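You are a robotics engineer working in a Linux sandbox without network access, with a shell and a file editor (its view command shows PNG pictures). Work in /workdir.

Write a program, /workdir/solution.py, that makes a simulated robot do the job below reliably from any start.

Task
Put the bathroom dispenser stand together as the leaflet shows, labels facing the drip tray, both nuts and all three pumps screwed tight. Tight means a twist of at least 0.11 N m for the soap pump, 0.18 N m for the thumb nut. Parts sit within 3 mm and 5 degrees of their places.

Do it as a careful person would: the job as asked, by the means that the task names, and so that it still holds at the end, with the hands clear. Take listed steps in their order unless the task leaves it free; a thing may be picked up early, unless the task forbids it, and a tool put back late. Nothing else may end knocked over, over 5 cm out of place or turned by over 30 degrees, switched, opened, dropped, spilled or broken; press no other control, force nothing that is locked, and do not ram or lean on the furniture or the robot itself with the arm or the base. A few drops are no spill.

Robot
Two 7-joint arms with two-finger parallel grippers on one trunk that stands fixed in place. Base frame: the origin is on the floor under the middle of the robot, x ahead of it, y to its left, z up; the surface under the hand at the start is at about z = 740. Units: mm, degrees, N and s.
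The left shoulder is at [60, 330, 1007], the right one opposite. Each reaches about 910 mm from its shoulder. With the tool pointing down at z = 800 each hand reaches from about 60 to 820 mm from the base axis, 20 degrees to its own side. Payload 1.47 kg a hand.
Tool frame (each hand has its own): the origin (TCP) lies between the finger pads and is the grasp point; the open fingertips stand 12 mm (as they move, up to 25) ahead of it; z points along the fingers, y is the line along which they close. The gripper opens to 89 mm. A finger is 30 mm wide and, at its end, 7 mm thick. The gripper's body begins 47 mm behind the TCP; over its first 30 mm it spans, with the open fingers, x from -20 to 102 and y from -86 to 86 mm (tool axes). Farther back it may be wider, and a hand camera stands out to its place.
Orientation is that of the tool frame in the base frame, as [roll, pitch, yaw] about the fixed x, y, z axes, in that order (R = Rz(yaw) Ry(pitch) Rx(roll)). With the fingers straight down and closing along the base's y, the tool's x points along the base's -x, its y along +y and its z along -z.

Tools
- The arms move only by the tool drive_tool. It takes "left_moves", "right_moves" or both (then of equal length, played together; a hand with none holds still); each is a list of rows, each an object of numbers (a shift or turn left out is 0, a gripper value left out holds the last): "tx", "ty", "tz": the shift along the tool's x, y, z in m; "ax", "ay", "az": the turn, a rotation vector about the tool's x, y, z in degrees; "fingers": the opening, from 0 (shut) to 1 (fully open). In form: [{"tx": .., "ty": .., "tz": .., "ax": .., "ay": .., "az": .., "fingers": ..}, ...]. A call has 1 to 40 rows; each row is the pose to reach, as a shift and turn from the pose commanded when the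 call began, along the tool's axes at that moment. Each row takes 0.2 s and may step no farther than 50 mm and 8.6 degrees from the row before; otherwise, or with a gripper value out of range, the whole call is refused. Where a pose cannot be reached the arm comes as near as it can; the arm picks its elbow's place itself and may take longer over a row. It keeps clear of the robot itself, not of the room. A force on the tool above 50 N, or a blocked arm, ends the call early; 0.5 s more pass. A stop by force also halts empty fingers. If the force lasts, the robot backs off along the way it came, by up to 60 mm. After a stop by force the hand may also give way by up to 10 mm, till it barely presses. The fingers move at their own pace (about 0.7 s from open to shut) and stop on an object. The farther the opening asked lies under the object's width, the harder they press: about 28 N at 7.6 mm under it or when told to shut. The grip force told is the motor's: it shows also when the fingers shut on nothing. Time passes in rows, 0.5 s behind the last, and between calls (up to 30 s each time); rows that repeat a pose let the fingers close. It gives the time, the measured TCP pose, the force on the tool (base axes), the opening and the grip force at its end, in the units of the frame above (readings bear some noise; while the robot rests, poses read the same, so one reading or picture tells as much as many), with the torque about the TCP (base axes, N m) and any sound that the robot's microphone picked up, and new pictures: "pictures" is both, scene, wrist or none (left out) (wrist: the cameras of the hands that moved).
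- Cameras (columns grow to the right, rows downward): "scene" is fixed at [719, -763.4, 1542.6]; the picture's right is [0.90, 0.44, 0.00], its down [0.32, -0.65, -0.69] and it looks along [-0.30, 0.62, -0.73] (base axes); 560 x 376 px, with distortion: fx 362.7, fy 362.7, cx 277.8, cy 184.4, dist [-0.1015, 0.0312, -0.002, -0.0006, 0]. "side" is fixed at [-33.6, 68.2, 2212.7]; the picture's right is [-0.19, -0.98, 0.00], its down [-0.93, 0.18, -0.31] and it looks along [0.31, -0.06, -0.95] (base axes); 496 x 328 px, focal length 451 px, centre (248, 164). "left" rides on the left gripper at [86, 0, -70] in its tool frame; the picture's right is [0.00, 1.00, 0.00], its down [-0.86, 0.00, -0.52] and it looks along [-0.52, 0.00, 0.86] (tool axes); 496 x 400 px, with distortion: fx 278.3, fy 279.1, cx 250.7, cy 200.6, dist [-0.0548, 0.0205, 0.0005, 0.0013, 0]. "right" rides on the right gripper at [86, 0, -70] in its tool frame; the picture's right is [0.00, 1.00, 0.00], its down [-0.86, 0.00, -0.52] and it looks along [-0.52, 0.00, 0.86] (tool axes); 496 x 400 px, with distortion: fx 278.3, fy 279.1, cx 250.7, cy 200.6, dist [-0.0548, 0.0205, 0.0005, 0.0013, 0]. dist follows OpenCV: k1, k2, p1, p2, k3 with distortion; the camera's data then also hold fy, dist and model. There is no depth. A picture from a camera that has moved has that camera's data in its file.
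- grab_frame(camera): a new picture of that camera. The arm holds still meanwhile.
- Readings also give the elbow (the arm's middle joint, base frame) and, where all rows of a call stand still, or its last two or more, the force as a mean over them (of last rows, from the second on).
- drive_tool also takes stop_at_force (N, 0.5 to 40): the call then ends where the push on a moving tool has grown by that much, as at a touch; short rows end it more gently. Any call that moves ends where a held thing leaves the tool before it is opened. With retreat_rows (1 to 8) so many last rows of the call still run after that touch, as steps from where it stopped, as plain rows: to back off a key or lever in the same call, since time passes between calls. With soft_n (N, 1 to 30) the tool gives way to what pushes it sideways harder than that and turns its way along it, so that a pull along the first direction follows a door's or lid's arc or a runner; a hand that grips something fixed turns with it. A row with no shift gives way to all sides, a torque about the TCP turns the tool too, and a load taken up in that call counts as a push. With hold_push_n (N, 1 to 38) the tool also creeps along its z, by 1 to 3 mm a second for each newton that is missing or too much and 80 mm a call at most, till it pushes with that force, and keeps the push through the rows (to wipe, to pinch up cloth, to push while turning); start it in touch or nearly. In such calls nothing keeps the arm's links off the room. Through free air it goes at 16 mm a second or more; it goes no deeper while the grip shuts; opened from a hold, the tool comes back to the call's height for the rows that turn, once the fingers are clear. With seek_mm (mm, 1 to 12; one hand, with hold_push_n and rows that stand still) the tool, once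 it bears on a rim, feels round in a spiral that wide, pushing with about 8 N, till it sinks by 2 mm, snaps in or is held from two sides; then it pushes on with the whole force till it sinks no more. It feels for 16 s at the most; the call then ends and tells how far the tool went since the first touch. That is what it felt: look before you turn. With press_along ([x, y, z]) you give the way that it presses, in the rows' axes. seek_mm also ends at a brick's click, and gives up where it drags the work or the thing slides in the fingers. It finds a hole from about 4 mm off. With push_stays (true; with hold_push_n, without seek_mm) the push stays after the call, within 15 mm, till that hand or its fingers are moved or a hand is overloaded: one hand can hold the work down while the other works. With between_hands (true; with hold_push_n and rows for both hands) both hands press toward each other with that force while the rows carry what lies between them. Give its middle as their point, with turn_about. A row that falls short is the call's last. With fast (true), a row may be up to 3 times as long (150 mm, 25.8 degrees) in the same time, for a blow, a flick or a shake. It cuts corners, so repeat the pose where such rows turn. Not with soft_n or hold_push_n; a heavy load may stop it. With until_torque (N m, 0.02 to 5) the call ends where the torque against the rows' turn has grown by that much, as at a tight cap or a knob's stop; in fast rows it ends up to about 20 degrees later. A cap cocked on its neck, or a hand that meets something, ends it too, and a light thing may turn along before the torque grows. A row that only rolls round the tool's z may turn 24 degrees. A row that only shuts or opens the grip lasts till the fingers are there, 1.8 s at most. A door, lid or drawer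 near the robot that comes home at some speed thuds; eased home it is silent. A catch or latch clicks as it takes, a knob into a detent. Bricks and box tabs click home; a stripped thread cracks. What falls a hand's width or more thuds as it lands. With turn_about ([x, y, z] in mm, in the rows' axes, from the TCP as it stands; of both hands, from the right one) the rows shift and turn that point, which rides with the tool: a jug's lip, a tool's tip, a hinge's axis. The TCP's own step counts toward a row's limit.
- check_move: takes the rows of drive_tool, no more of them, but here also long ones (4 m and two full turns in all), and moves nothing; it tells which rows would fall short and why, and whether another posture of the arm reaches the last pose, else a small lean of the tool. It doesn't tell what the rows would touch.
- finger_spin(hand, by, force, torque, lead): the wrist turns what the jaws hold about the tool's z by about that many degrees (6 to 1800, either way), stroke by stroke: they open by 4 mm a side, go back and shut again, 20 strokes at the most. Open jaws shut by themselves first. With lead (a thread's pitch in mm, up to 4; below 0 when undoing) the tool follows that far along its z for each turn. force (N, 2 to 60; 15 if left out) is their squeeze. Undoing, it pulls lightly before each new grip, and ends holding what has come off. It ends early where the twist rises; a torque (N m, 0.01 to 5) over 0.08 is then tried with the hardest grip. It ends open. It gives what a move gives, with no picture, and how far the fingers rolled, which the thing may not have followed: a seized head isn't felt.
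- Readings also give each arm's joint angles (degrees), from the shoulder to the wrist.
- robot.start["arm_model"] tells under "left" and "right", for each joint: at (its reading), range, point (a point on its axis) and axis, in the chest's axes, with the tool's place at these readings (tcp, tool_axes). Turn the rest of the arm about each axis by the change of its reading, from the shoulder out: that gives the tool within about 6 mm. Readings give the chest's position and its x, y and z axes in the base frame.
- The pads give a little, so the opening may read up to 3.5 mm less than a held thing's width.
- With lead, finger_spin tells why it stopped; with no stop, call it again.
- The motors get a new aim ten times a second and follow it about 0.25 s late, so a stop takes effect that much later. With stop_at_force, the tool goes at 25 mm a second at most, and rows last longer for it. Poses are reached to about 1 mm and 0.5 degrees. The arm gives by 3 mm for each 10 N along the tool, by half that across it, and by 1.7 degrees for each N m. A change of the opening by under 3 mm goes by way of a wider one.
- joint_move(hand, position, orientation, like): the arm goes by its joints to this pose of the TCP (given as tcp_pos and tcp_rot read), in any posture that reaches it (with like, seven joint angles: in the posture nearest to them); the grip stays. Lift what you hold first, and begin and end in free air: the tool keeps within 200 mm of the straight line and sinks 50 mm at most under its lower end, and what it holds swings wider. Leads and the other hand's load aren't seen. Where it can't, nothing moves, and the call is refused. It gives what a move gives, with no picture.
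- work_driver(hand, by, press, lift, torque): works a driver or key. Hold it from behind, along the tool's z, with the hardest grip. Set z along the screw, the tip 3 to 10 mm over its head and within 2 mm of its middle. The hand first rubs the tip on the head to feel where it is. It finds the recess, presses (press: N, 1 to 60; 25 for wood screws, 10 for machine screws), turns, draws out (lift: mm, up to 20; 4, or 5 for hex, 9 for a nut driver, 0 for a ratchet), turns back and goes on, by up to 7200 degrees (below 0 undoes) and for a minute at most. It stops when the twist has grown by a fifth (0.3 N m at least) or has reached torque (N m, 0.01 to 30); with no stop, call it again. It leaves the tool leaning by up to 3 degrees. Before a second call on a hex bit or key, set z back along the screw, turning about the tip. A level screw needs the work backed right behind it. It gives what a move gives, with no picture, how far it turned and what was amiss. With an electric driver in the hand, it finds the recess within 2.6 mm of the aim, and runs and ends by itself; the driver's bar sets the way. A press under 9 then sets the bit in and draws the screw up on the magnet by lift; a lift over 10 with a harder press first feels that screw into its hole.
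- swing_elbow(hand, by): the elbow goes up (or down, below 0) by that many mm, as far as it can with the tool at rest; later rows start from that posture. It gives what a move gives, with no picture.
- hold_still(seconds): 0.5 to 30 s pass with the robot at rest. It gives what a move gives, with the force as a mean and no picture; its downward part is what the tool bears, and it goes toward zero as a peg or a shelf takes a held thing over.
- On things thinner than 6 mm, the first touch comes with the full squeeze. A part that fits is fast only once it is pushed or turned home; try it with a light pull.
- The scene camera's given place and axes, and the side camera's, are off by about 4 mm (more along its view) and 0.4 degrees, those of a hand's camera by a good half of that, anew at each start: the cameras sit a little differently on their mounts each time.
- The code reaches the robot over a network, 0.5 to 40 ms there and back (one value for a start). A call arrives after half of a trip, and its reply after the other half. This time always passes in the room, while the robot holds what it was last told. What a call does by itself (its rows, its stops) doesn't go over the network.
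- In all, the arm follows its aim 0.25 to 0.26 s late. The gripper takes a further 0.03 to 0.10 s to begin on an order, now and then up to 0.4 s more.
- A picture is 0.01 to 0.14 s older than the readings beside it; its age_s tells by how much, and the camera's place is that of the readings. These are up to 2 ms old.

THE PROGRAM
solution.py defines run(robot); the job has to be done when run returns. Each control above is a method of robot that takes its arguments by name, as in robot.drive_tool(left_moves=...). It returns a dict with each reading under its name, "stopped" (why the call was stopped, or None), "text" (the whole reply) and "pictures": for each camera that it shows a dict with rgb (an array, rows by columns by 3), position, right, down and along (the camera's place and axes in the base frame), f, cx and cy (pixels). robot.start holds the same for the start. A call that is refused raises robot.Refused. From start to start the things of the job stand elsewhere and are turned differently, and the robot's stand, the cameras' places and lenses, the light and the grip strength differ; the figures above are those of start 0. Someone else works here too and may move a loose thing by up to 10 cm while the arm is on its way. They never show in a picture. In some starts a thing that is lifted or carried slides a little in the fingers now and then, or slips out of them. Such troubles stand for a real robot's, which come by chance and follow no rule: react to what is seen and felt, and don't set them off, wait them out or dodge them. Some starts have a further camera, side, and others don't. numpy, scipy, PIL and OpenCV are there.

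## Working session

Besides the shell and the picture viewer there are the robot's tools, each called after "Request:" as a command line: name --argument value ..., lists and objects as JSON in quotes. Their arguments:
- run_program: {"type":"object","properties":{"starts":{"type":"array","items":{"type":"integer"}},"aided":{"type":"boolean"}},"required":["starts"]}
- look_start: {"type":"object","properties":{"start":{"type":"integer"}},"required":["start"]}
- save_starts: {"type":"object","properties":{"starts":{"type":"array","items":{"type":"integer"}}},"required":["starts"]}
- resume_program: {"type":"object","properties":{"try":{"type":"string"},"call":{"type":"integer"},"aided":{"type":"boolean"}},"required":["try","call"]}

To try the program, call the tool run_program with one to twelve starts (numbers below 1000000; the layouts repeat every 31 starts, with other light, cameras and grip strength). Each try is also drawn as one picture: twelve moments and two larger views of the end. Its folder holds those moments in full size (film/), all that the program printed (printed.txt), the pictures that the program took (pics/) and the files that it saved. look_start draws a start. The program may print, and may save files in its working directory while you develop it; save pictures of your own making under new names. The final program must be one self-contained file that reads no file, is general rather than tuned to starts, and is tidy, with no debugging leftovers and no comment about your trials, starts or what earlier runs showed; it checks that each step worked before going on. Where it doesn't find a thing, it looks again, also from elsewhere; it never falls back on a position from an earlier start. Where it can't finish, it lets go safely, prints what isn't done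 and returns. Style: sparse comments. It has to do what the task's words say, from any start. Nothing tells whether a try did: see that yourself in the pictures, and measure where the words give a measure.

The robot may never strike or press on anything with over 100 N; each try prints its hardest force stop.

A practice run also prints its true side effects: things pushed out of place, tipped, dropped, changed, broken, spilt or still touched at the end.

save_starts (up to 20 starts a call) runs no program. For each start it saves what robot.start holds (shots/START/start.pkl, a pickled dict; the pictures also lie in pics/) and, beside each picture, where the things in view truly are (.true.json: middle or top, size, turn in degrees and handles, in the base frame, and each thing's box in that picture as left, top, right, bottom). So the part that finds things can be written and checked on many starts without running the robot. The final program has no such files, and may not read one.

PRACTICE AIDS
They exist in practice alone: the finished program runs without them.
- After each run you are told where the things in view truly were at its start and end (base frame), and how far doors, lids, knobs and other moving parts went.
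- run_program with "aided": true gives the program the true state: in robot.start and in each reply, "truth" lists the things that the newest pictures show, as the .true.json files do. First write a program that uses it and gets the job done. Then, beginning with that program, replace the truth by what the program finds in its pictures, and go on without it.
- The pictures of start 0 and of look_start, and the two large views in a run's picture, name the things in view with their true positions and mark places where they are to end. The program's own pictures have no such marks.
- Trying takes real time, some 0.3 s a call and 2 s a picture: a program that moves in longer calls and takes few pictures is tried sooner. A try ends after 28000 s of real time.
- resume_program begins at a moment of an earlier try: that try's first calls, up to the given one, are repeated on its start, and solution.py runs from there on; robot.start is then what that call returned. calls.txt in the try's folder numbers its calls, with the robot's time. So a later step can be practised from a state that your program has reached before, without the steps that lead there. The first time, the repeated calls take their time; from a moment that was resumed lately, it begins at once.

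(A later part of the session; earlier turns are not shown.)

```bash
cd /workdir; cat src/p4_arm.py; cat src/x_lab.py; cat tools/dev.py tools/det.py tools/bx.sh tools/last.sh
```

```text
# ---------------------------------------------------------------- arms

def about(axis, point, angles):
    """Poses that turn about a line, one for each angle."""
    poses = np.tile(np.eye(4), (len(angles), 1, 1))
    poses[:, :3, :3] = Rotation.from_rotvec(np.outer(angles, axis), degrees=True).as_matrix()
    poses[:, :3, 3] = point - poses[:, :3, :3] @ point
    return poses


def signed_angle(a, b, axis):
    return np.degrees(np.arctan2(np.sum(np.cross(a, b) * axis, -1), np.sum(a * b, -1)))


class Chain:
    """An arm's kinematics. Its postures keep the elbow up, in the plane of shoulder and wrist."""

    def __init__(self, model, chest):
        self.limits = np.array(model["range"], float)
        self.axes, self.points = unit(model["axis"]) @ chest[:3, :3].T, apply(chest, model["point"])
        self.tool = chest @ frame(aimed(model["tool_axes"][2], model["tool_axes"][0]), model["tcp"])
        links = self.links(-np.array([model["at"]]))[0]
        self.axes = np.einsum("kij,kj->ki", links[:, :3, :3], self.axes)
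        self.points = np.einsum("kij,kj->ki", links[:, :3, :3], self.points) + links[:, :3, 3]
        self.tool, self.shoulder = links[6] @ self.tool, self.points[1]

    def links(self, joints):
        steps = [about(*joint) for joint in zip(self.axes, self.points, np.transpose(joints))]
        return np.stack(list(itertools.accumulate(steps, np.matmul)), 1)

    def forward(self, joints):
        return self.links(joints)[:, 6] @ self.tool

    def reaching(self, wrist):
        """Azimuth, upper arm's rise and forearm's rise that bring the wrist here, and the reach left over."""
        upper, fore = (d[0] + 1j * d[2] for d in (self.points[3] - self.shoulder, self.points[5] - self.points[3]))
        d = wrist - self.shoulder
        span = norm(d[..., :2]) + 1j * d[..., 2]
        cosine = (abs(upper) ** 2 + abs(span) ** 2 - abs(fore) ** 2) / (2 * abs(upper) * abs(span))
        elbow = abs(upper) * np.exp(1j * (np.angle(span) + np.arccos(np.clip(cosine, -1, 1))))
        spare = abs(upper) + abs(fore) - abs(span)
        return np.arctan2(d[..., 1], d[..., 0]), np.angle(elbow / upper), np.angle((span - elbow) / fore), spare

    def solve(self, poses, near=None, spare=6):
        """Joint angles for each pose; NaN where it is out of reach."""
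        def wrist(moves):
            point = moves[..., :3, :3] @ self.points[5] + moves[..., :3, 3]
            azimuth, upper, fore, left = self.reaching(point)
            rise = fore + np.arctan2(self.axes[4, 2], self.axes[4, 0])
            forearm = np.stack([np.cos(rise) * np.cos(azimuth), np.cos(rise) * np.sin(azimuth), np.sin(rise)], -1)
            return azimuth, upper, fore, left, forearm, moves[..., :3, :3] @ self.axes[5]

        moves = np.reshape(poses, (-1, 4, 4)) @ inverse(self.tool)
        rolls = np.linspace(*self.limits[6] + [4, -4], 58)
        *_, forearm, hinge = wrist(moves[:, None] @ about(self.axes[6], self.points[6], -rolls))
        skew = np.sum(forearm * hinge, -1)
        rows, cols = np.nonzero(skew[:, :-1] * skew[:, 1:] < 0)
        result = np.full((len(moves), 7), np.nan)
        if not len(rows):
            return result
        roll = rolls[cols] + (rolls[1] - rolls[0]) * skew[rows, cols] / (skew[rows, cols] - skew[rows, cols + 1])
        azimuth, upper, fore, left, forearm, hinge = wrist(moves[rows] @ about(self.axes[6], self.points[6], -roll))
        level = np.c_[-np.sin(azimuth), np.cos(azimuth), 0 * azimuth] * self.axes[5, 1]
        ahead = moves[rows, :3, :3] @ self.axes[6]
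        joints = np.c_[np.degrees(azimuth) * self.axes[0, 2], -np.degrees(upper) * self.axes[1, 1], 0 * roll,
                       np.degrees(upper - fore) * self.axes[3, 1], signed_angle(level, hinge, forearm),
                       signed_angle(forearm * (self.axes[4] @ self.axes[6]), ahead, hinge), roll]
        joints[:, 3] = (joints[:, 3] + 90) % 360 - 90
        good = (left > spare) & np.all((joints > self.limits[:, 0] + 4) & (joints < self.limits[:, 1] - 4), 1)
        if near is None:
            cost = np.abs(joints[:, 4])
        else:
            cost = np.abs(joints - np.broadcast_to(near, result.shape)[rows]).max(1)
        order = np.argsort(-cost[good])
        result[rows[good][order]] = joints[good][order]
        return result


class Arm:
    def __init__(self, robot, state, side):
        self.robot, self.state, self.side = robot, state, side
        self.outward = 1 if side == "left" else -1
        chest = frame(np.transpose(state["chest axes"]), state["chest position"])
        self.chain = Chain(state["arm_model"][side], chest)
        self.mount, self.aim = np.zeros(6), self.pose

    def reading(self, name):
        return np.array(self.state[f"{self.side}_{name}"], float)

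    @property
    def pose(self):
        return frame(Rotation.from_euler("xyz", self.reading("tcp_rot"), degrees=True).as_matrix(),
                     self.reading("tcp_pos"))

    @property
    def joints(self):
        return self.reading("joint angles")

    @property
    def opening(self):
        return float(self.reading("grip_width"))

    def call(self, name, **arguments):
        try:
            reply = getattr(self.robot, name)(**arguments)
        except self.robot.Refused as refusal:
            raise Trouble(f"the {self.side} arm refused {name}: {refusal}") from refusal
        self.state.update(reply)
        return reply

    def look(self):
        picture = self.call("grab_frame", camera=self.side)["pictures"][self.side]
        return View(picture, self.mount, self.pose, self.opening)

    def follow(self, poses, opening=None, **options):
        """Drives through the poses, a row each; gives the reason if it was stopped."""
        for first in range(0, len(poses), 40):
            rows = []
            for pose in poses[first:first + 40]:
                local = inverse(self.aim) @ pose
                values = np.r_[local[:3, 3] / 1000, rotation_between(np.eye(4), local)].tolist()
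                rows.append(dict(zip(("tx", "ty", "tz", "ax", "ay", "az"), values)))
                if opening is not None:
                    rows[-1]["fingers"] = float(np.clip(opening / OPEN, 0, 1))
            stopped = self.call("drive_tool", **{f"{self.side}_moves": rows}, **options)["stopped"]
            self.aim = self.pose if stopped or "hold_push_n" in options or "soft_n" in options else pose
            if stopped:
                return stopped
        return None

    def line(self, goal, step=30, opening=None, **options):
        far, angle = norm(goal[:3, 3] - self.aim[:3, 3]), norm(rotation_between(self.aim, goal))
        count = int(max(far / step, angle / min(8, step))) + 1
        return self.follow([blend(self.aim, goal, (i + 1) / count) for i in range(count)], opening, **options)

    def grip(self, opening):
        self.follow([self.aim], opening)
        return self.opening

    def jump(self, goal, joints):
        angles = Rotation.from_matrix(goal[:3, :3]).as_euler("xyz", degrees=True)
        stopped = self.call("joint_move", hand=self.side, position=goal[:3, 3].tolist(),
                            orientation=angles.tolist(), like=joints.tolist())["stopped"]
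        self.aim = self.pose if stopped else goal
        return stopped

import pickle
np.set_printoptions(suppress=True,linewidth=200,precision=1)
DOWN=frame(np.diag([-1.,1,-1]))
class LabArm(Arm):
    n=0; quiet=False
    def call(self,name,**k):
        o=Arm.call(self,name,**k); self.last=o; return o
    def rep(self,what,goal=None):
        if self.quiet: return
        p=self.pose; o=self.last
        extra=[l for l in o['text'].split('\n') if not l.startswith(('time_s','left_','right_','chest','left joints','right joints'))]
        err='' if goal is None else f"err {p[:3,3]-goal[:3,3]} {rotation_between(goal,p)}"
        st=(o['stopped'] or '')[:70]; extra=[e for e in extra if e and e!=o['stopped']]
        print(f"{self.state['time_s']:.1f} {self.side[0]} {what} {p[:3,3]} {err} q{self.joints.round().astype(int)} F{self.reading('ft_force')} T{self.state[self.side+'_torque']} w{self.opening} g{self.reading('gripper_force')} {st}",*extra)
    def jm(self,goal):
        q=self.chain.solve(goal)[0]
        if np.isnan(q[0]): print('NO IK',goal[:3,3]); return False
        self.jump(goal,q); self.rep('jm',goal); return True
    def go(self,goal,**k):
        s=self.line(goal,**k); self.rep('go',goal); return s
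    def by(self,x=0,y=0,z=0,**k): return self.go(shift(x,y,z)@self.aim,**k)
    def g(self,w): self.grip(w); self.rep('grip')
    def snap(self,cam=None):
        cam=cam or self.side
        P=self.call('grab_frame',camera=cam)['pictures'][cam]
        pickle.dump((P,{k:v for k,v in self.state.items() if k!='pictures'}),open(f'snap_{LabArm.n:03d}_{cam}.pkl','wb')); print('snap',LabArm.n,cam); LabArm.n+=1
        return View(P,self.mount,self.pose,self.opening) if cam==self.side else None
    def view(self,target,dist,yaw,elev):
        T=turn(z=yaw)@turn(y=-(90-elev-31.1))@DOWN
        T[:3,3]=np.array(target)-T[:3,:3]@(dist*unit([-0.517,0,0.856])+[86,0,-70])
        if self.jm(T): return self.snap()
    def park(self): self.jm(shift(300,560*self.outward,1150)@turn(z=180+40*self.outward)@DOWN)
    def truth(self,name='',show=True):
        T=[t for t in self.state.get('truth',[]) if name in t['name']]
        if show:
            for t in T: print('   T',t['name'],t['centre'],t['yaw'],t['tilt'],t['foot_top_z'],{k:v for k,v in t.items() if k not in('name','centre','yaw','tilt','foot_top_z','size')})
        return T
def lab(robot):
    state=dict(robot.start)
    if 'arm_model' not in state: state['arm_model']=ARM_MODEL
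    return LabArm(robot,state,'left'),LabArm(robot,state,'right')
ARM_MODEL={'left': {'at': [39.12, -15.61, -3.24, 103.37, -0.87, 92.21, -144.01], 'range': [[-175.0, 175.0], [-116.0, 118.0], [-175.0, 175.0], [-3.0, 181.0], [-175.0, 175.0], [-95.0, 178.0], [-175.0, 175.0]], 'point': [[60.0, 330.0, 0.0], [60.0, 330.0, 0.0], [-1.2, 379.8, 282.2], [39.9, 350.2, 296.3], [315.1, 151.9, 387.0], [315.1, 151.9, 387.0], [376.6, 107.2, 290.0]], 'axis': [[0.0, 0.0, -1.0], [0.631, 0.7758, 0.0], [0.2088, -0.1698, -0.9631], [0.5878, 0.8089, -0.0152], [-0.8087, 0.5869, -0.0387], [0.5874, 0.8093, 0.0], [0.0, 0.0001, 1.0]], 'slides': [False, False, False, False, False, False, False], 'tcp': [376.6, 107.2, 140.2], 'tool_axes': [[-1.0, -0.0004, 0.0], [-0.0004, 1.0, -0.0001], [0.0, -0.0001, -1.0]]}, 'right': {'at': [78.34, -35.39, -43.83, 118.38, -23.66, 88.85, -139.24], 'range': [[-175.0, 175.0], [-116.0, 118.0], [-175.0, 175.0], [-3.0, 181.0], [-175.0, 175.0], [-95.0, 178.0], [-175.0, 175.0]], 'point': [[60.0, -330.0, 0.0], [60.0, -330.0, 0.0], [25.7, -496.2, 238.9], [67.5, -473.3, 260.8], [348.2, -272.2, 324.9], [348.2, -272.2, 324.9], [405.7, -222.5, 228.0]], 'axis': [[0.0, 0.0, 1.0], [-0.9794, 0.2021, 0.0], [-0.1171, -0.5672, 0.8152], [-0.5924, 0.6987, 0.4011], [0.7569, 0.6532, -0.0199], [-0.6533, 0.7571, -0.0002], [0.0002, -0.0001, -1.0]], 'slides': [False, False, False, False, False, False, False], 'tcp': [405.8, -222.5, 78.2], 'tool_axes': [[-1.0, -0.0005, -0.0002], [-0.0005, 1.0, -0.0001], [0.0002, -0.0001, -1.0]]}}
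def fine(a,goal,tol=.5):
    r=rotation_between(a.pose,goal)
    if norm(r)>.3: a.line(nudged(a.aim,np.r_[goal[:3,3]-a.pose[:3,3],r]))
    for i in range(5):
        e=goal[:3,3]-a.pose[:3,3]
        if norm(e[:2])<tol and abs(e[2])<1: break
        a.line(shift(*e)@a.aim)
    a.rep(f'fine{i}',goal)
def inhand(a,thing,G,blockers=()):
    v=a.snap(); thing.pose=a.pose@inverse(G)
    s=fit(thing,[v],blockers,freedom((6,.3,4),(1,5,.5),a.pose[:3,:3]),widths=(4,2,1))
    G2=inverse(thing.pose)@a.pose; d=G@inverse(G2)
    print('inhand',round(s,2),(G@np.eye(4))[:3,3],G2[:3,3],rotation_between(G,G2),'at',thing.pose[:3,3]); return G2
M29={'left':[1.61,-2,.28,-.24,.02,-.48],'right':[-.24,1.13,-3.71,-.07,.03,-.04]}
def findpump(c,views):
    t=make_pump(); best=[]
    for yaw in range(0,360,10):
        for roll in(90,-90):
            t.pose=shift(*c)@turn(z=yaw)@turn(x=100)@turn(z=roll)@shift(0,10,-50)
            best.append((np.mean(np.concatenate([EdgeMatch(t,v,[],8).support(5) for v in views[:2]])),yaw,roll,t.pose))
    best.sort(key=lambda b:-b[0]); out=[]
    for b in best[:8]:
        t.pose=b[3]; out.append((fit(t,views,[],freedom((10,10,5),(10,10,10)),(8,4,2,1)),t.pose))
    s,p=max(out,key=lambda o:o[0]); print('pump',s,p[:3,3],angle_between(p[:3,2],UP)); return p
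def pumpgrasp(P,t,cam):
    c=apply(P,[0,0,70]); h=unit(P[:3,2]*[1,1,0]); t=np.radians(t)
    z=-np.cos(t)*UP-np.sin(t)*h
    need=TABLE+2.5+24.5*np.cos(t)+15*abs(np.sin(t))
    return frame(aimed(z,h*cam),c-z*(need-c[2])/np.cos(t))
import sys; sys.path.append("/workdir/tools")
import sys,os,glob,pickle,json,time
import numpy as np, cv2
_src=''.join(open(f).read() for f in sorted(glob.glob('/workdir/src/p[0-9]*.py')))
open('/tmp/_lib.py','w').write(_src)
exec(compile(_src,'/tmp/_lib.py','exec'))
def snapf(d,i): return pickle.load(open(glob.glob(f'{d}/snap_{i:03d}_*.pkl')[0],'rb'))+(glob.glob(f'{d}/snap_{i:03d}_*.pkl')[0].split('_')[-1][:-4],)
def toolpose(L,h): return frame(Rotation.from_euler('xyz',L[h+'_tcp_rot'],degrees=True).as_matrix(),L[h+'_tcp_pos'])
def loadviews(d,idx,mounts=None):
    mounts=mounts if mounts is not None else {}
    out=[]
    for i in idx:
        P,L,c=snapf(d,i); m=mounts.setdefault(c,np.zeros(6))
        v=View(P,m,toolpose(L,c),L[c+'_grip_width']) if c in('left','right') else View(P,m)
        v.cam=c; v.L=L; out.append(v)
    return out
def draw(view,things,s=2,blockers=None,crop=None,mask=False,own=False):
    im=np.clip((view.rgb[...,::-1]/255.)**0.7*280,0,255).astype(np.uint8)
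    if mask: im[view.free<.5]=im[view.free<.5]//2+np.array([60,0,0],np.uint8)
    im=cv2.resize(im,None,fx=s,fy=s,interpolation=cv2.INTER_CUBIC)
    for t in things:
        m=EdgeMatch(t,view,things if blockers is None else blockers,2,own=own)
        for p,q in zip(view.project(m.points),m.support()):
            cv2.circle(im,tuple(np.round(((p+.5)*s-.5)*8).astype(int)),6,(0,int(255*min(1,q*2)),int(255*(1-q))),-1,cv2.LINE_AA,3)
    if crop is not None:
        c=(view.project(crop[0])*s).astype(int); h=crop[1]
        im=cv2.getRectSubPix(im,(2*h,2*crop[-1]),tuple(map(float,c)))
    return im
def montage(ims,cols,out):
    H=max(i.shape[0] for i in ims);W=max(i.shape[1] for i in ims)
    ims=[np.pad(i,((0,H-i.shape[0]),(0,W-i.shape[1]),(0,0))) for i in ims]
    while len(ims)%cols: ims.append(ims[0]*0)
    cv2.imwrite(out,np.vstack([np.hstack(ims[i:i+cols]) for i in range(0,len(ims),cols)]))
np.set_printoptions(suppress=True,linewidth=180,precision=2)
def truths(d):
    out={}
    for f in sorted(glob.glob(d+'/snap_*.pkl')):
        for t in pickle.load(open(f,'rb'))[1].get('truth',[]): out[(t['name'],tuple(np.round(np.array(t['centre'])/15)))]=t
    L=[]
    for t in out.values():
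        if not any(u['name']==t['name'] and norm(np.subtract(u['centre'],t['centre']))<6 for u in L): L.append(t)
    return L
def tpose(t): return upright(*t['centre'][:2],t['yaw'],t['foot_top_z'][0])@shift(y=1 if 'stand' in t['name'] else 0)
exec(open('/workdir/tools/dev.py').read())
NAMES={'stand':'dispenser stand','green':'shampoo bottle','white':'conditioner bottle','brown':'body wash bottle'}
def err(t,T):
    n=NAMES.get(t.name,t.name); c=[u for u in T if u['name']==n]
    if t.pose is None: return 'none'
    if not c: return '?'
    m=t.middle if n!='leaflet' else apply(t.pose@inverse(t.rests[0]),[0,94,133])
    u=min(c,key=lambda u:norm(m-u['centre'])); e=norm(m-u['centre'])
    a=0 if n in('soap pump','thumb nut') else abs((yaw_of(t.pose)-u['yaw']+t.period/2)%t.period-t.period/2)
    if n=='soap pump': a=abs(angle_between(t.pose[:3,2],UP)-u['tilt'])
    return ('' if e<(5 if n!='leaflet' else 14) and a<5 else '!!')+f'{e:.0f}/{a:.0f}'
REG=((230,1050),(-700,700))
for d in sys.argv[1:]:
    V=loadviews(d,range(8)); T=truths(d); known=[]; t0=time.time(); out=[]
    for t in [Leaflet(),Holder(),Bar(),Tray(),Stand(),Bottle('green','green'),Bottle('brown','brown'),Bottle('white','cream'),None,Pump(),Pump(),Pump(),Nut(),Nut(),Pump(),Nut()]:
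        if t is None: calibrate([k for k in known[1:]],V,known,V[::4]); continue
        t1=time.time(); s=search(t,V+(loadviews(d,[8]) if t.name=='leaflet' else []),known,REG)
        out.append(f'{t.name.split()[-1][:5]} {s:.2f} {err(t,T)}'+(f' [{time.time()-t1:.0f}s]' if time.time()-t1>5 else ''))
        if s>.3: known.append(t)
    print(d[-2:],f'{time.time()-t0:.0f}s',' | '.join(out),flush=True)
#!/bin/bash
cd /workdir; cat src/p[0-9]*.py src/x_lab.py src/$1.py > solution.py; python3 -m py_compile solution.py
#!/bin/bash
ls -d /workdir/runs/* | tail -1
```

```bash
cd /workdir; head -c 9000 view/ov.txt; echo; cat shots/0/pics/*scene.true.json | head -c 5000
```

```text
0 ['scene', 'right', 'left', 'side'] [383.3, 80.9, 1105.1] [376.2, -268.9, 1071.0] [-0.1, 0.0, 1007.0]
    bar rest [442.0, 298.0, 747.0] [192.0, 60.0, 14.0] -71.0 0 [740.0, 754.0]
    body wash bottle [322.0, 4.0, 798.0] [44.0, 44.0, 117.0] 33.0 0 [740.0, 857.0]
    conditioner bottle [325.0, 187.0, 798.0] [44.0, 44.0, 117.0] 67.0 0 [740.0, 857.0]
    dispenser stand [570.0, -117.0, 803.0] [284.0, 112.0, 126.0] -164.0 0 [740.0, 866.0]
    drip tray [405.0, -347.0, 748.0] [180.0, 34.0, 16.0] -100.0 0 [740.0, 756.0]
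    lock bar [442.0, 298.0, 757.0] [280.0, 38.0, 6.0] -71.0 0 [754.0, 760.0]
    pump holder [532.0, -360.0, 779.0] [230.0, 70.0, 78.0] -90.0 0 [740.0, 818.0]
    shampoo bottle [448.0, 69.0, 798.0] [44.0, 44.0, 117.0] 142.0 0 [740.0, 857.0]
    soap pump [386.0, -110.0, 758.0] [32.0, 52.0, 101.0] -139.0 102 [726.0, 791.0]
    soap pump [451.0, -365.0, 752.0] [32.0, 52.0, 101.0] -16.0 90 [728.0, 777.0]
    soap pump [692.0, -329.0, 758.0] [32.0, 52.0, 101.0] -159.0 102 [726.0, 791.0]
    thumb nut [389.0, -489.0, 749.0] [27.0, 27.0, 18.0] -35.0 0 [740.0, 758.0]
    thumb nut [746.0, -365.0, 749.0] [27.0, 27.0, 18.0] 141.0 0 [740.0, 758.0]
1 ['scene', 'right', 'left', 'side'] [351.4, 172.4, 1105.0] [446.9, -200.0, 1068.2] [0.1, -0.0, 1007.0]
    body wash bottle [550.0, 490.0, 798.0] [44.0, 44.0, 117.0] 172.0 0 [740.0, 857.0]
    conditioner bottle [699.0, 199.0, 798.0] [44.0, 44.0, 117.0] -147.0 0 [740.0, 857.0]
    dispenser stand [722.0, 34.0, 803.0] [284.0, 112.0, 126.0] 163.0 0 [740.0, 866.0]
    drip tray [536.0, -177.0, 748.0] [180.0, 34.0, 16.0] -91.0 0 [740.0, 756.0]
    lock bar [758.0, 431.0, 757.0] [280.0, 38.0, 6.0] -112.0 0 [754.0, 760.0]
    pump holder [732.0, -210.0, 779.0] [230.0, 70.0, 78.0] -90.0 0 [740.0, 818.0]
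    shampoo bottle [584.0, 392.0, 798.0] [44.0, 44.0, 117.0] -153.0 0 [740.0, 857.0]
    soap pump [501.0, -267.0, 752.0] [32.0, 52.0, 101.0] 26.0 90 [728.0, 777.0]
    soap pump [505.0, -120.0, 754.0] [32.0, 52.0, 101.0] -63.0 80 [715.0, 793.0]
    soap pump [653.0, -71.0, 758.0] [32.0, 52.0, 101.0] 36.0 100 [726.0, 789.0]
    thumb nut [466.0, -163.0, 749.0] [27.0, 27.0, 18.0] -171.0 0 [740.0, 758.0]
    thumb nut [658.0, -197.0, 749.0] [27.0, 27.0, 18.0] 9.0 0 [740.0, 758.0]
2 ['scene', 'right', 'left', 'side'] [373.5, 118.0, 1104.6] [387.4, -253.4, 1059.1] [-0.0, -0.1, 1007.2]
    bar rest [519.0, 255.0, 747.0] [192.0, 60.0, 14.0] -70.0 0 [740.0, 754.0]
    body wash bottle [352.0, 274.0, 798.0] [44.0, 44.0, 117.0] -5.0 0 [740.0, 857.0]
    conditioner bottle [668.0, 229.0, 798.0] [44.0, 44.0, 117.0] -105.0 0 [740.0, 857.0]
    dispenser stand [609.0, -46.0, 803.0] [284.0, 112.0, 126.0] -93.0 0 [740.0, 866.0]
    drip tray [426.0, -419.0, 748.0] [180.0, 34.0, 16.0] 13.0 0 [740.0, 756.0]
    lock bar [519.0, 255.0, 757.0] [280.0, 38.0, 6.0] -70.0 0 [754.0, 760.0]
    pump holder [603.0, -401.0, 779.0] [230.0, 70.0, 78.0] -100.0 0 [740.0, 818.0]
    shampoo bottle [398.0, 188.0, 798.0] [44.0, 44.0, 117.0] 101.0 0 [740.0, 857.0]
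    soap pump [288.0, -275.0, 758.0] [32.0, 52.0, 101.0] 69.0 102 [726.0, 791.0]
    soap pump [560.0, -423.0, 762.0] [32.0, 52.0, 101.0] -53.0 100 [734.0, 791.0]
    soap pump [595.0, -267.0, 759.0] [32.0, 52.0, 101.0] -120.0 102 [728.0, 790.0]
    thumb nut [388.0, -91.0, 749.0] [27.0, 27.0, 18.0] 1.0 0 [740.0, 758.0]
    thumb nut [736.0, -118.0, 749.0] [27.0, 27.0, 18.0] -138.0 0 [740.0, 758.0]
3 ['scene', 'right', 'left', 'side'] [359.2, 155.8, 1102.5] [359.0, -156.6, 1127.8] [-0.1, -0.1, 1007.0]
    body wash bottle [454.0, 87.0, 798.0] [44.0, 44.0, 117.0] -162.0 0 [740.0, 857.0]
    conditioner bottle [449.0, 212.0, 798.0] [44.0, 44.0, 117.0] 42.0 0 [740.0, 857.0]
    dispenser stand [614.0, 58.0, 803.0] [284.0, 112.0, 126.0] -87.0 0 [740.0, 866.0]
    drip tray [519.0, -321.0, 748.0] [180.0, 34.0, 16.0] -99.0 0 [740.0, 756.0]
    lock bar [655.0, 413.0, 757.0] [280.0, 38.0, 6.0] -91.0 0 [754.0, 760.0]
    shampoo bottle [593.0, 260.0, 798.0] [44.0, 44.0, 117.0] -12.0 0 [740.0, 857.0]
    soap pump [574.0, -380.0, 752.0] [32.0, 52.0, 101.0] -7.0 90 [728.0, 777.0]
    soap pump [714.0, -19.0, 758.0] [32.0, 52.0, 101.0] 77.0 102 [726.0, 791.0]
    soap pump [804.0, 244.0, 759.0] [32.0, 52.0, 101.0] -91.0 102 [728.0, 790.0]
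    thumb nut [498.0, -24.0, 749.0] [27.0, 27.0, 18.0] 34.0 0 [740.0, 758.0]
    thumb nut [817.0, -226.0, 749.0] [27.0, 27.0, 18.0] -93.0 0 [740.0, 758.0]
4 ['scene', 'right', 'left', 'side'] [411.2, 212.9, 1095.0] [368.5, -132.3, 1131.6] [-0.0, 0.1, 1007.1]
    body wash bottle [641.0, 302.0, 798.0] [44.0, 44.0, 117.0] 43.0 0 [740.0, 857.0]
    conditioner bottle [511.0, 240.0, 798.0] [44.0, 44.0, 117.0] 17.0 0 [740.0, 857.0]
    dispenser stand [671.0, 111.0, 803.0] [284.0, 112.0, 126.0] -4.0 0 [740.0, 866.0]
    drip tray [556.0, -195.0, 748.0] [180.0, 34.0, 16.0] -14.0 0 [740.0, 756.0]
    lock bar [757.0, 390.0, 757.0] [280.0, 38.0, 6.0] -108.0 0 [754.0, 760.0]
    shampoo bottle [551.0, 434.0, 798.0] [44.0, 44.0, 117.0] 136.0 0 [740.0, 857.0]
    soap pump [497.0, -302.0, 752.0] [32.0, 52.0, 101.0] -32.0 90 [728.0, 777.0]
    soap pump [632.0, -261.0, 758.0] [32.0, 52.0, 101.0] 118.0 102 [726.0, 791.0]
    soap pump [693.0, 46.0, 766.0] [32.0, 52.0, 101.0] 67.0 102 [730.0, 801.0]
    thumb nut [639.0, -295.0, 749.0] [27.0, 27.0, 18.0] -36.0 0 [740.0, 758.0]
    thumb nut [717.0, -2.0, 749.0] [27.0, 27.0, 18.0] -151.0 0 [740.0, 758.0]
5 ['scene', 'right', 'left', 'side'] [350.0, 175.2, 1098.3] [420.8, -192.5, 1075.8] [-0.1, -0.0, 1006.9]
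    bar rest [582.0, 271.0, 747.0] [192.0, 60.0, 14.0] -104.0 0 [740.0, 754.0]
    body wash bottle [471.0, 160.0, 798.0] [44.0, 44.0, 117.0] 43.0 0 [740.0, 857.0]
    conditioner bottle [441.0, 386.0, 798.0] [44.0, 44.0, 117.0] 60.0 0 [740.0, 857.0]
    dispenser stand [691.0, -44.0, 803.0] [284.0, 112.0, 126.0] 171.0 0 [740.0, 866.0]
    drip tray [391.0, -378.0, 748.0] [180.0, 34.0, 16.0] -132.0 0 [740.0, 756.0]
    lock bar [582.0, 271.0, 757.0] [280.0, 38.0, 6.0] -104.0 0 [754.0, 760.0]
    pump holder [582.0, -310.0, 779.0] [230.0, 70.0, 78.0] -90.0 0 [740.0, 818.0]
    shampoo bottle [394.0, 516.0, 798.0] [44.0, 44.0, 117.0] 73.0 0 [740.0, 857.0]
    soap pump [285.0, -324.0, 758.0] [32.0, 52.0, 101.0] 134.0 102 [726.0, 791.0]
    soap pump [356.0, -241.0, 758.0] [32.0, 52.0, 101.0] 19.0 102 [726.0, 791.0]
    soap pump [516.0, -426.0, 758.0] [32.0, 52.0, 101.0] -47.0 102 [726.0, 791.0]
    thumb nut [368.0, -78.0, 749.0] [27.0, 27.0, 18.0] 91.0 0 [740.0, 758.0]
    thumb nut [504.0, -353.0, 749.0] [27.0, 27.0, 18.0] -78.0 0 [740.0, 758.0]
6 ['scene', 'right', 'left', 'side'] [368.4, 132.8, 1076.7] [411.6, -211.7, 1062.5] [-0.0, -0.2, 1007.0]
    body wash bottle [604.0, 104.0, 798.0] [44.0, 44.0, 117.0] 110.0 0 [740.0, 857.0]
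    conditioner bottle [442.0, 114.0, 798.0] [44.0, 44.0, 117.0] -150.0 0 [740.0, 857.0]
    dispenser stand [556.0, -100.0, 803.0] [284.0, 112.0, 126.0] 84.0 0 [740.0, 866.0]
    drip tray [431.0, -134.0, 748.0] [180.0, 34.0, 16.0] -92.0 0 [740.0, 756.0]
    lock bar [623.0, 309.0, 757.0] [280.0, 38.0, 6.0] -84.0 0 [754.0, 760.0]
    pump holder [720.0, -345.0, 779.0] [230.0, 70.0, 78.0] -98.0 0 [740.0, 818.0]
    shampoo bottle [490.0, 403.0, 798.0] [44.0, 44.0, 117.0] 69.0 0 [740.0, 857.0]
    soap pump [500.0, -393.0, 752.0] [32.0, 52.0, 101.0] 22.0 90 [728.0, 777.0]
    soap pump [667.0, -32.0, 758.0] [32.0, 52.0, 101.0] 19.0 102 [726.0, 791.0]
    soap pump [794.0, -413.0, 758.0] [32.0, 52.0, 101.0] 82.0 102 [726.0, 791.0]
    thumb nut [668.0, -173.0, 749.0] [27.0, 27.0, 18.0] -13.0 0 [740.0, 758.0]
    thumb nut [705.0, 54.0, 749.0] [27.0, 27.0, 18.0] 124.0 0 [740.0, 758.0]
7 ['scene', 'right', 'left', 'side'] [400.5, 231.6, 1108.8] [366.9, -136.7, 1138.1] [-0.0, -0.0, 1007.1]
    bar rest [547.0, 284.0, 747.0] [192.0, 60.0, 14.0] -97.0 0 [740.0, 754.0]
    body wash bottle [371.0, 173.0, 798.0] [44.0, 44.0, 117.0] -65.0 0 [740.0, 857.0]
    conditioner bottle [575.0, 506.0, 798.0] [44.0, 44.0, 117.0] -171.0 0 [740.0, 857.0]
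    dispenser stand [630.0, -56.0, 803.0] [284.0, 112.0, 126.0] -2.0 0 [740.0, 866.0]
    drip tray [495.0, -227.0, 748.0] [180.0, 34.0, 16.0] -82.0 0 [740.0, 756.0]
    lock bar [547.0, 284.0, 757.0] [280.0, 38.0, 6.0] -97.0 0 [754.0, 760.0]
    shampoo bottle [424.0, 84.0, 798.0] [44.0, 44.0, 117.0] 27.0 0 [740.0, 857.0]
    soap pump [525.0, -266.0, 758.0] [32.0, 52.0, 101.0] 81.0 102 [726.0, 791.0]
    soap pump [531.0, -328.0, 766.0] [32.0, 52.0, 101.0] 60.0 102 [730.0, 801.0]
    soap pump [902.0, -194.0, 758.0] [32.0, 52.0, 101.0] -34.0 102 [726.0, 791.0]
    thumb nut [333.0, -116.0, 749.0] [27.0, 27.0, 18.0] 26.0 0 [740.0, 758.0]
    thumb nut [441.0, -36.0, 749.0] [27.0, 27.0, 18.0] 127.0 0 [740.0, 758.0]
8 ['scene', 'right', 'left', 'side'] [442.4, 232.9, 1045.7] [356.2, -162.9, 1097.6] [-0.0, 0.2, 1007.1]
    bar rest [631.0, 347.0, 747.0] [192.0, 60.0, 14.0] -85.0 0 [740.0, 754.0]
    body wash bottle [427.0, 170.0, 798.0] [44.0, 4
{"time_s": 0.0, "things": [{"name": "dispenser stand", "centre": [570.0, -117.0, 803.0], "size": [284.0, 112.0, 126.0], "yaw": -164.0, "tilt": 0, "foot_top_z": [740.0, 866.0], "box": [280, 183, 388, 238]}, {"name": "shampoo bottle", "centre": [448.0, 69.0, 798.0], "size": [44.0, 44.0, 117.0], "yaw": 142.0, "tilt": 0, "foot_top_z": [740.0, 857.0], "box": [308, 131, 328, 167]}, {"name": "conditioner bottle", "centre": [325.0, 187.0, 798.0], "size": [44.0, 44.0, 117.0], "yaw": 67.0, "tilt": 0, "foot_top_z": [740.0, 857.0], "box": [289, 101, 307, 136]}, {"name": "body wash bottle", "centre": [322.0, 4.0, 798.0], "size": [44.0, 44.0, 117.0], "yaw": 33.0, "tilt": 0, "foot_top_z": [740.0, 857.0], "box": [265, 131, 281, 167]}, {"name": "lock bar", "centre": [442.0, 298.0, 757.0], "size": [280.0, 38.0, 6.0], "yaw": -71.0, "tilt": 0, "foot_top_z":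 [754.0, 760.0], "box": [333, 97, 345, 145]}, {"name": "drip tray", "centre": [405.0, -347.0, 748.0], "size": [180.0, 34.0, 16.0], "yaw": -100.0, "tilt": 0, "foot_top_z": [740.0, 756.0], "box": [211, 226, 266, 282]}, {"name": "soap pump", "centre": [386.0, -110.0, 758.0], "size": [32.0, 52.0, 101.0], "yaw": -139.0, "tilt": 102, "foot_top_z": [726.0, 791.0], "box": [265, 174, 287, 196]}, {"name": "soap pump", "centre": [451.0, -365.0, 752.0], "size": [32.0, 52.0, 101.0], "yaw": -16.0, "tilt": 90, "foot_top_z": [728.0, 777.0], "box": [232, 248, 264, 283]}, {"name": "soap pump", "centre": [692.0, -329.0, 758.0], "size": [32.0, 52.0, 101.0], "yaw": -159.0, "tilt": 102, "foot_top_z": [726.0, 791.0], "box": [335, 271, 366, 301]}, {"name": "thumb nut", "centre": [389.0, -489.0, 749.0], "size": [27.0, 27.0, 18.0], "yaw": -35.0, "tilt": 0, "foot_top_z": [740.0, 758.0], "box": [198, 289, 210, 302]}, {"name": "thumb nut", "centre": [746.0, -365.0, 749.0], "size": [27.0, 27.0, 18.0], "yaw": 141.0, "tilt": 0, "foot_top_z": [740.0, 758.0], "box": [360, 307, 372, 321]}, {"name": "pump holder", "centre": [532.0, -360.0, 779.0], "size": [230.0, 70.0, 78.0], "yaw": -90.0, "tilt": 0, "foot_top_z": [740.0, 818.0], "box": [247, 222, 314, 324]}, {"name": "bar rest", "centre": [442.0, 298.0, 747.0], "size": [192.0, 60.0, 14.0], "yaw": -71.0, "tilt": 0, "foot_top_z": [740.0, 754.0], "box": [330, 105, 348, 140]}]}
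```

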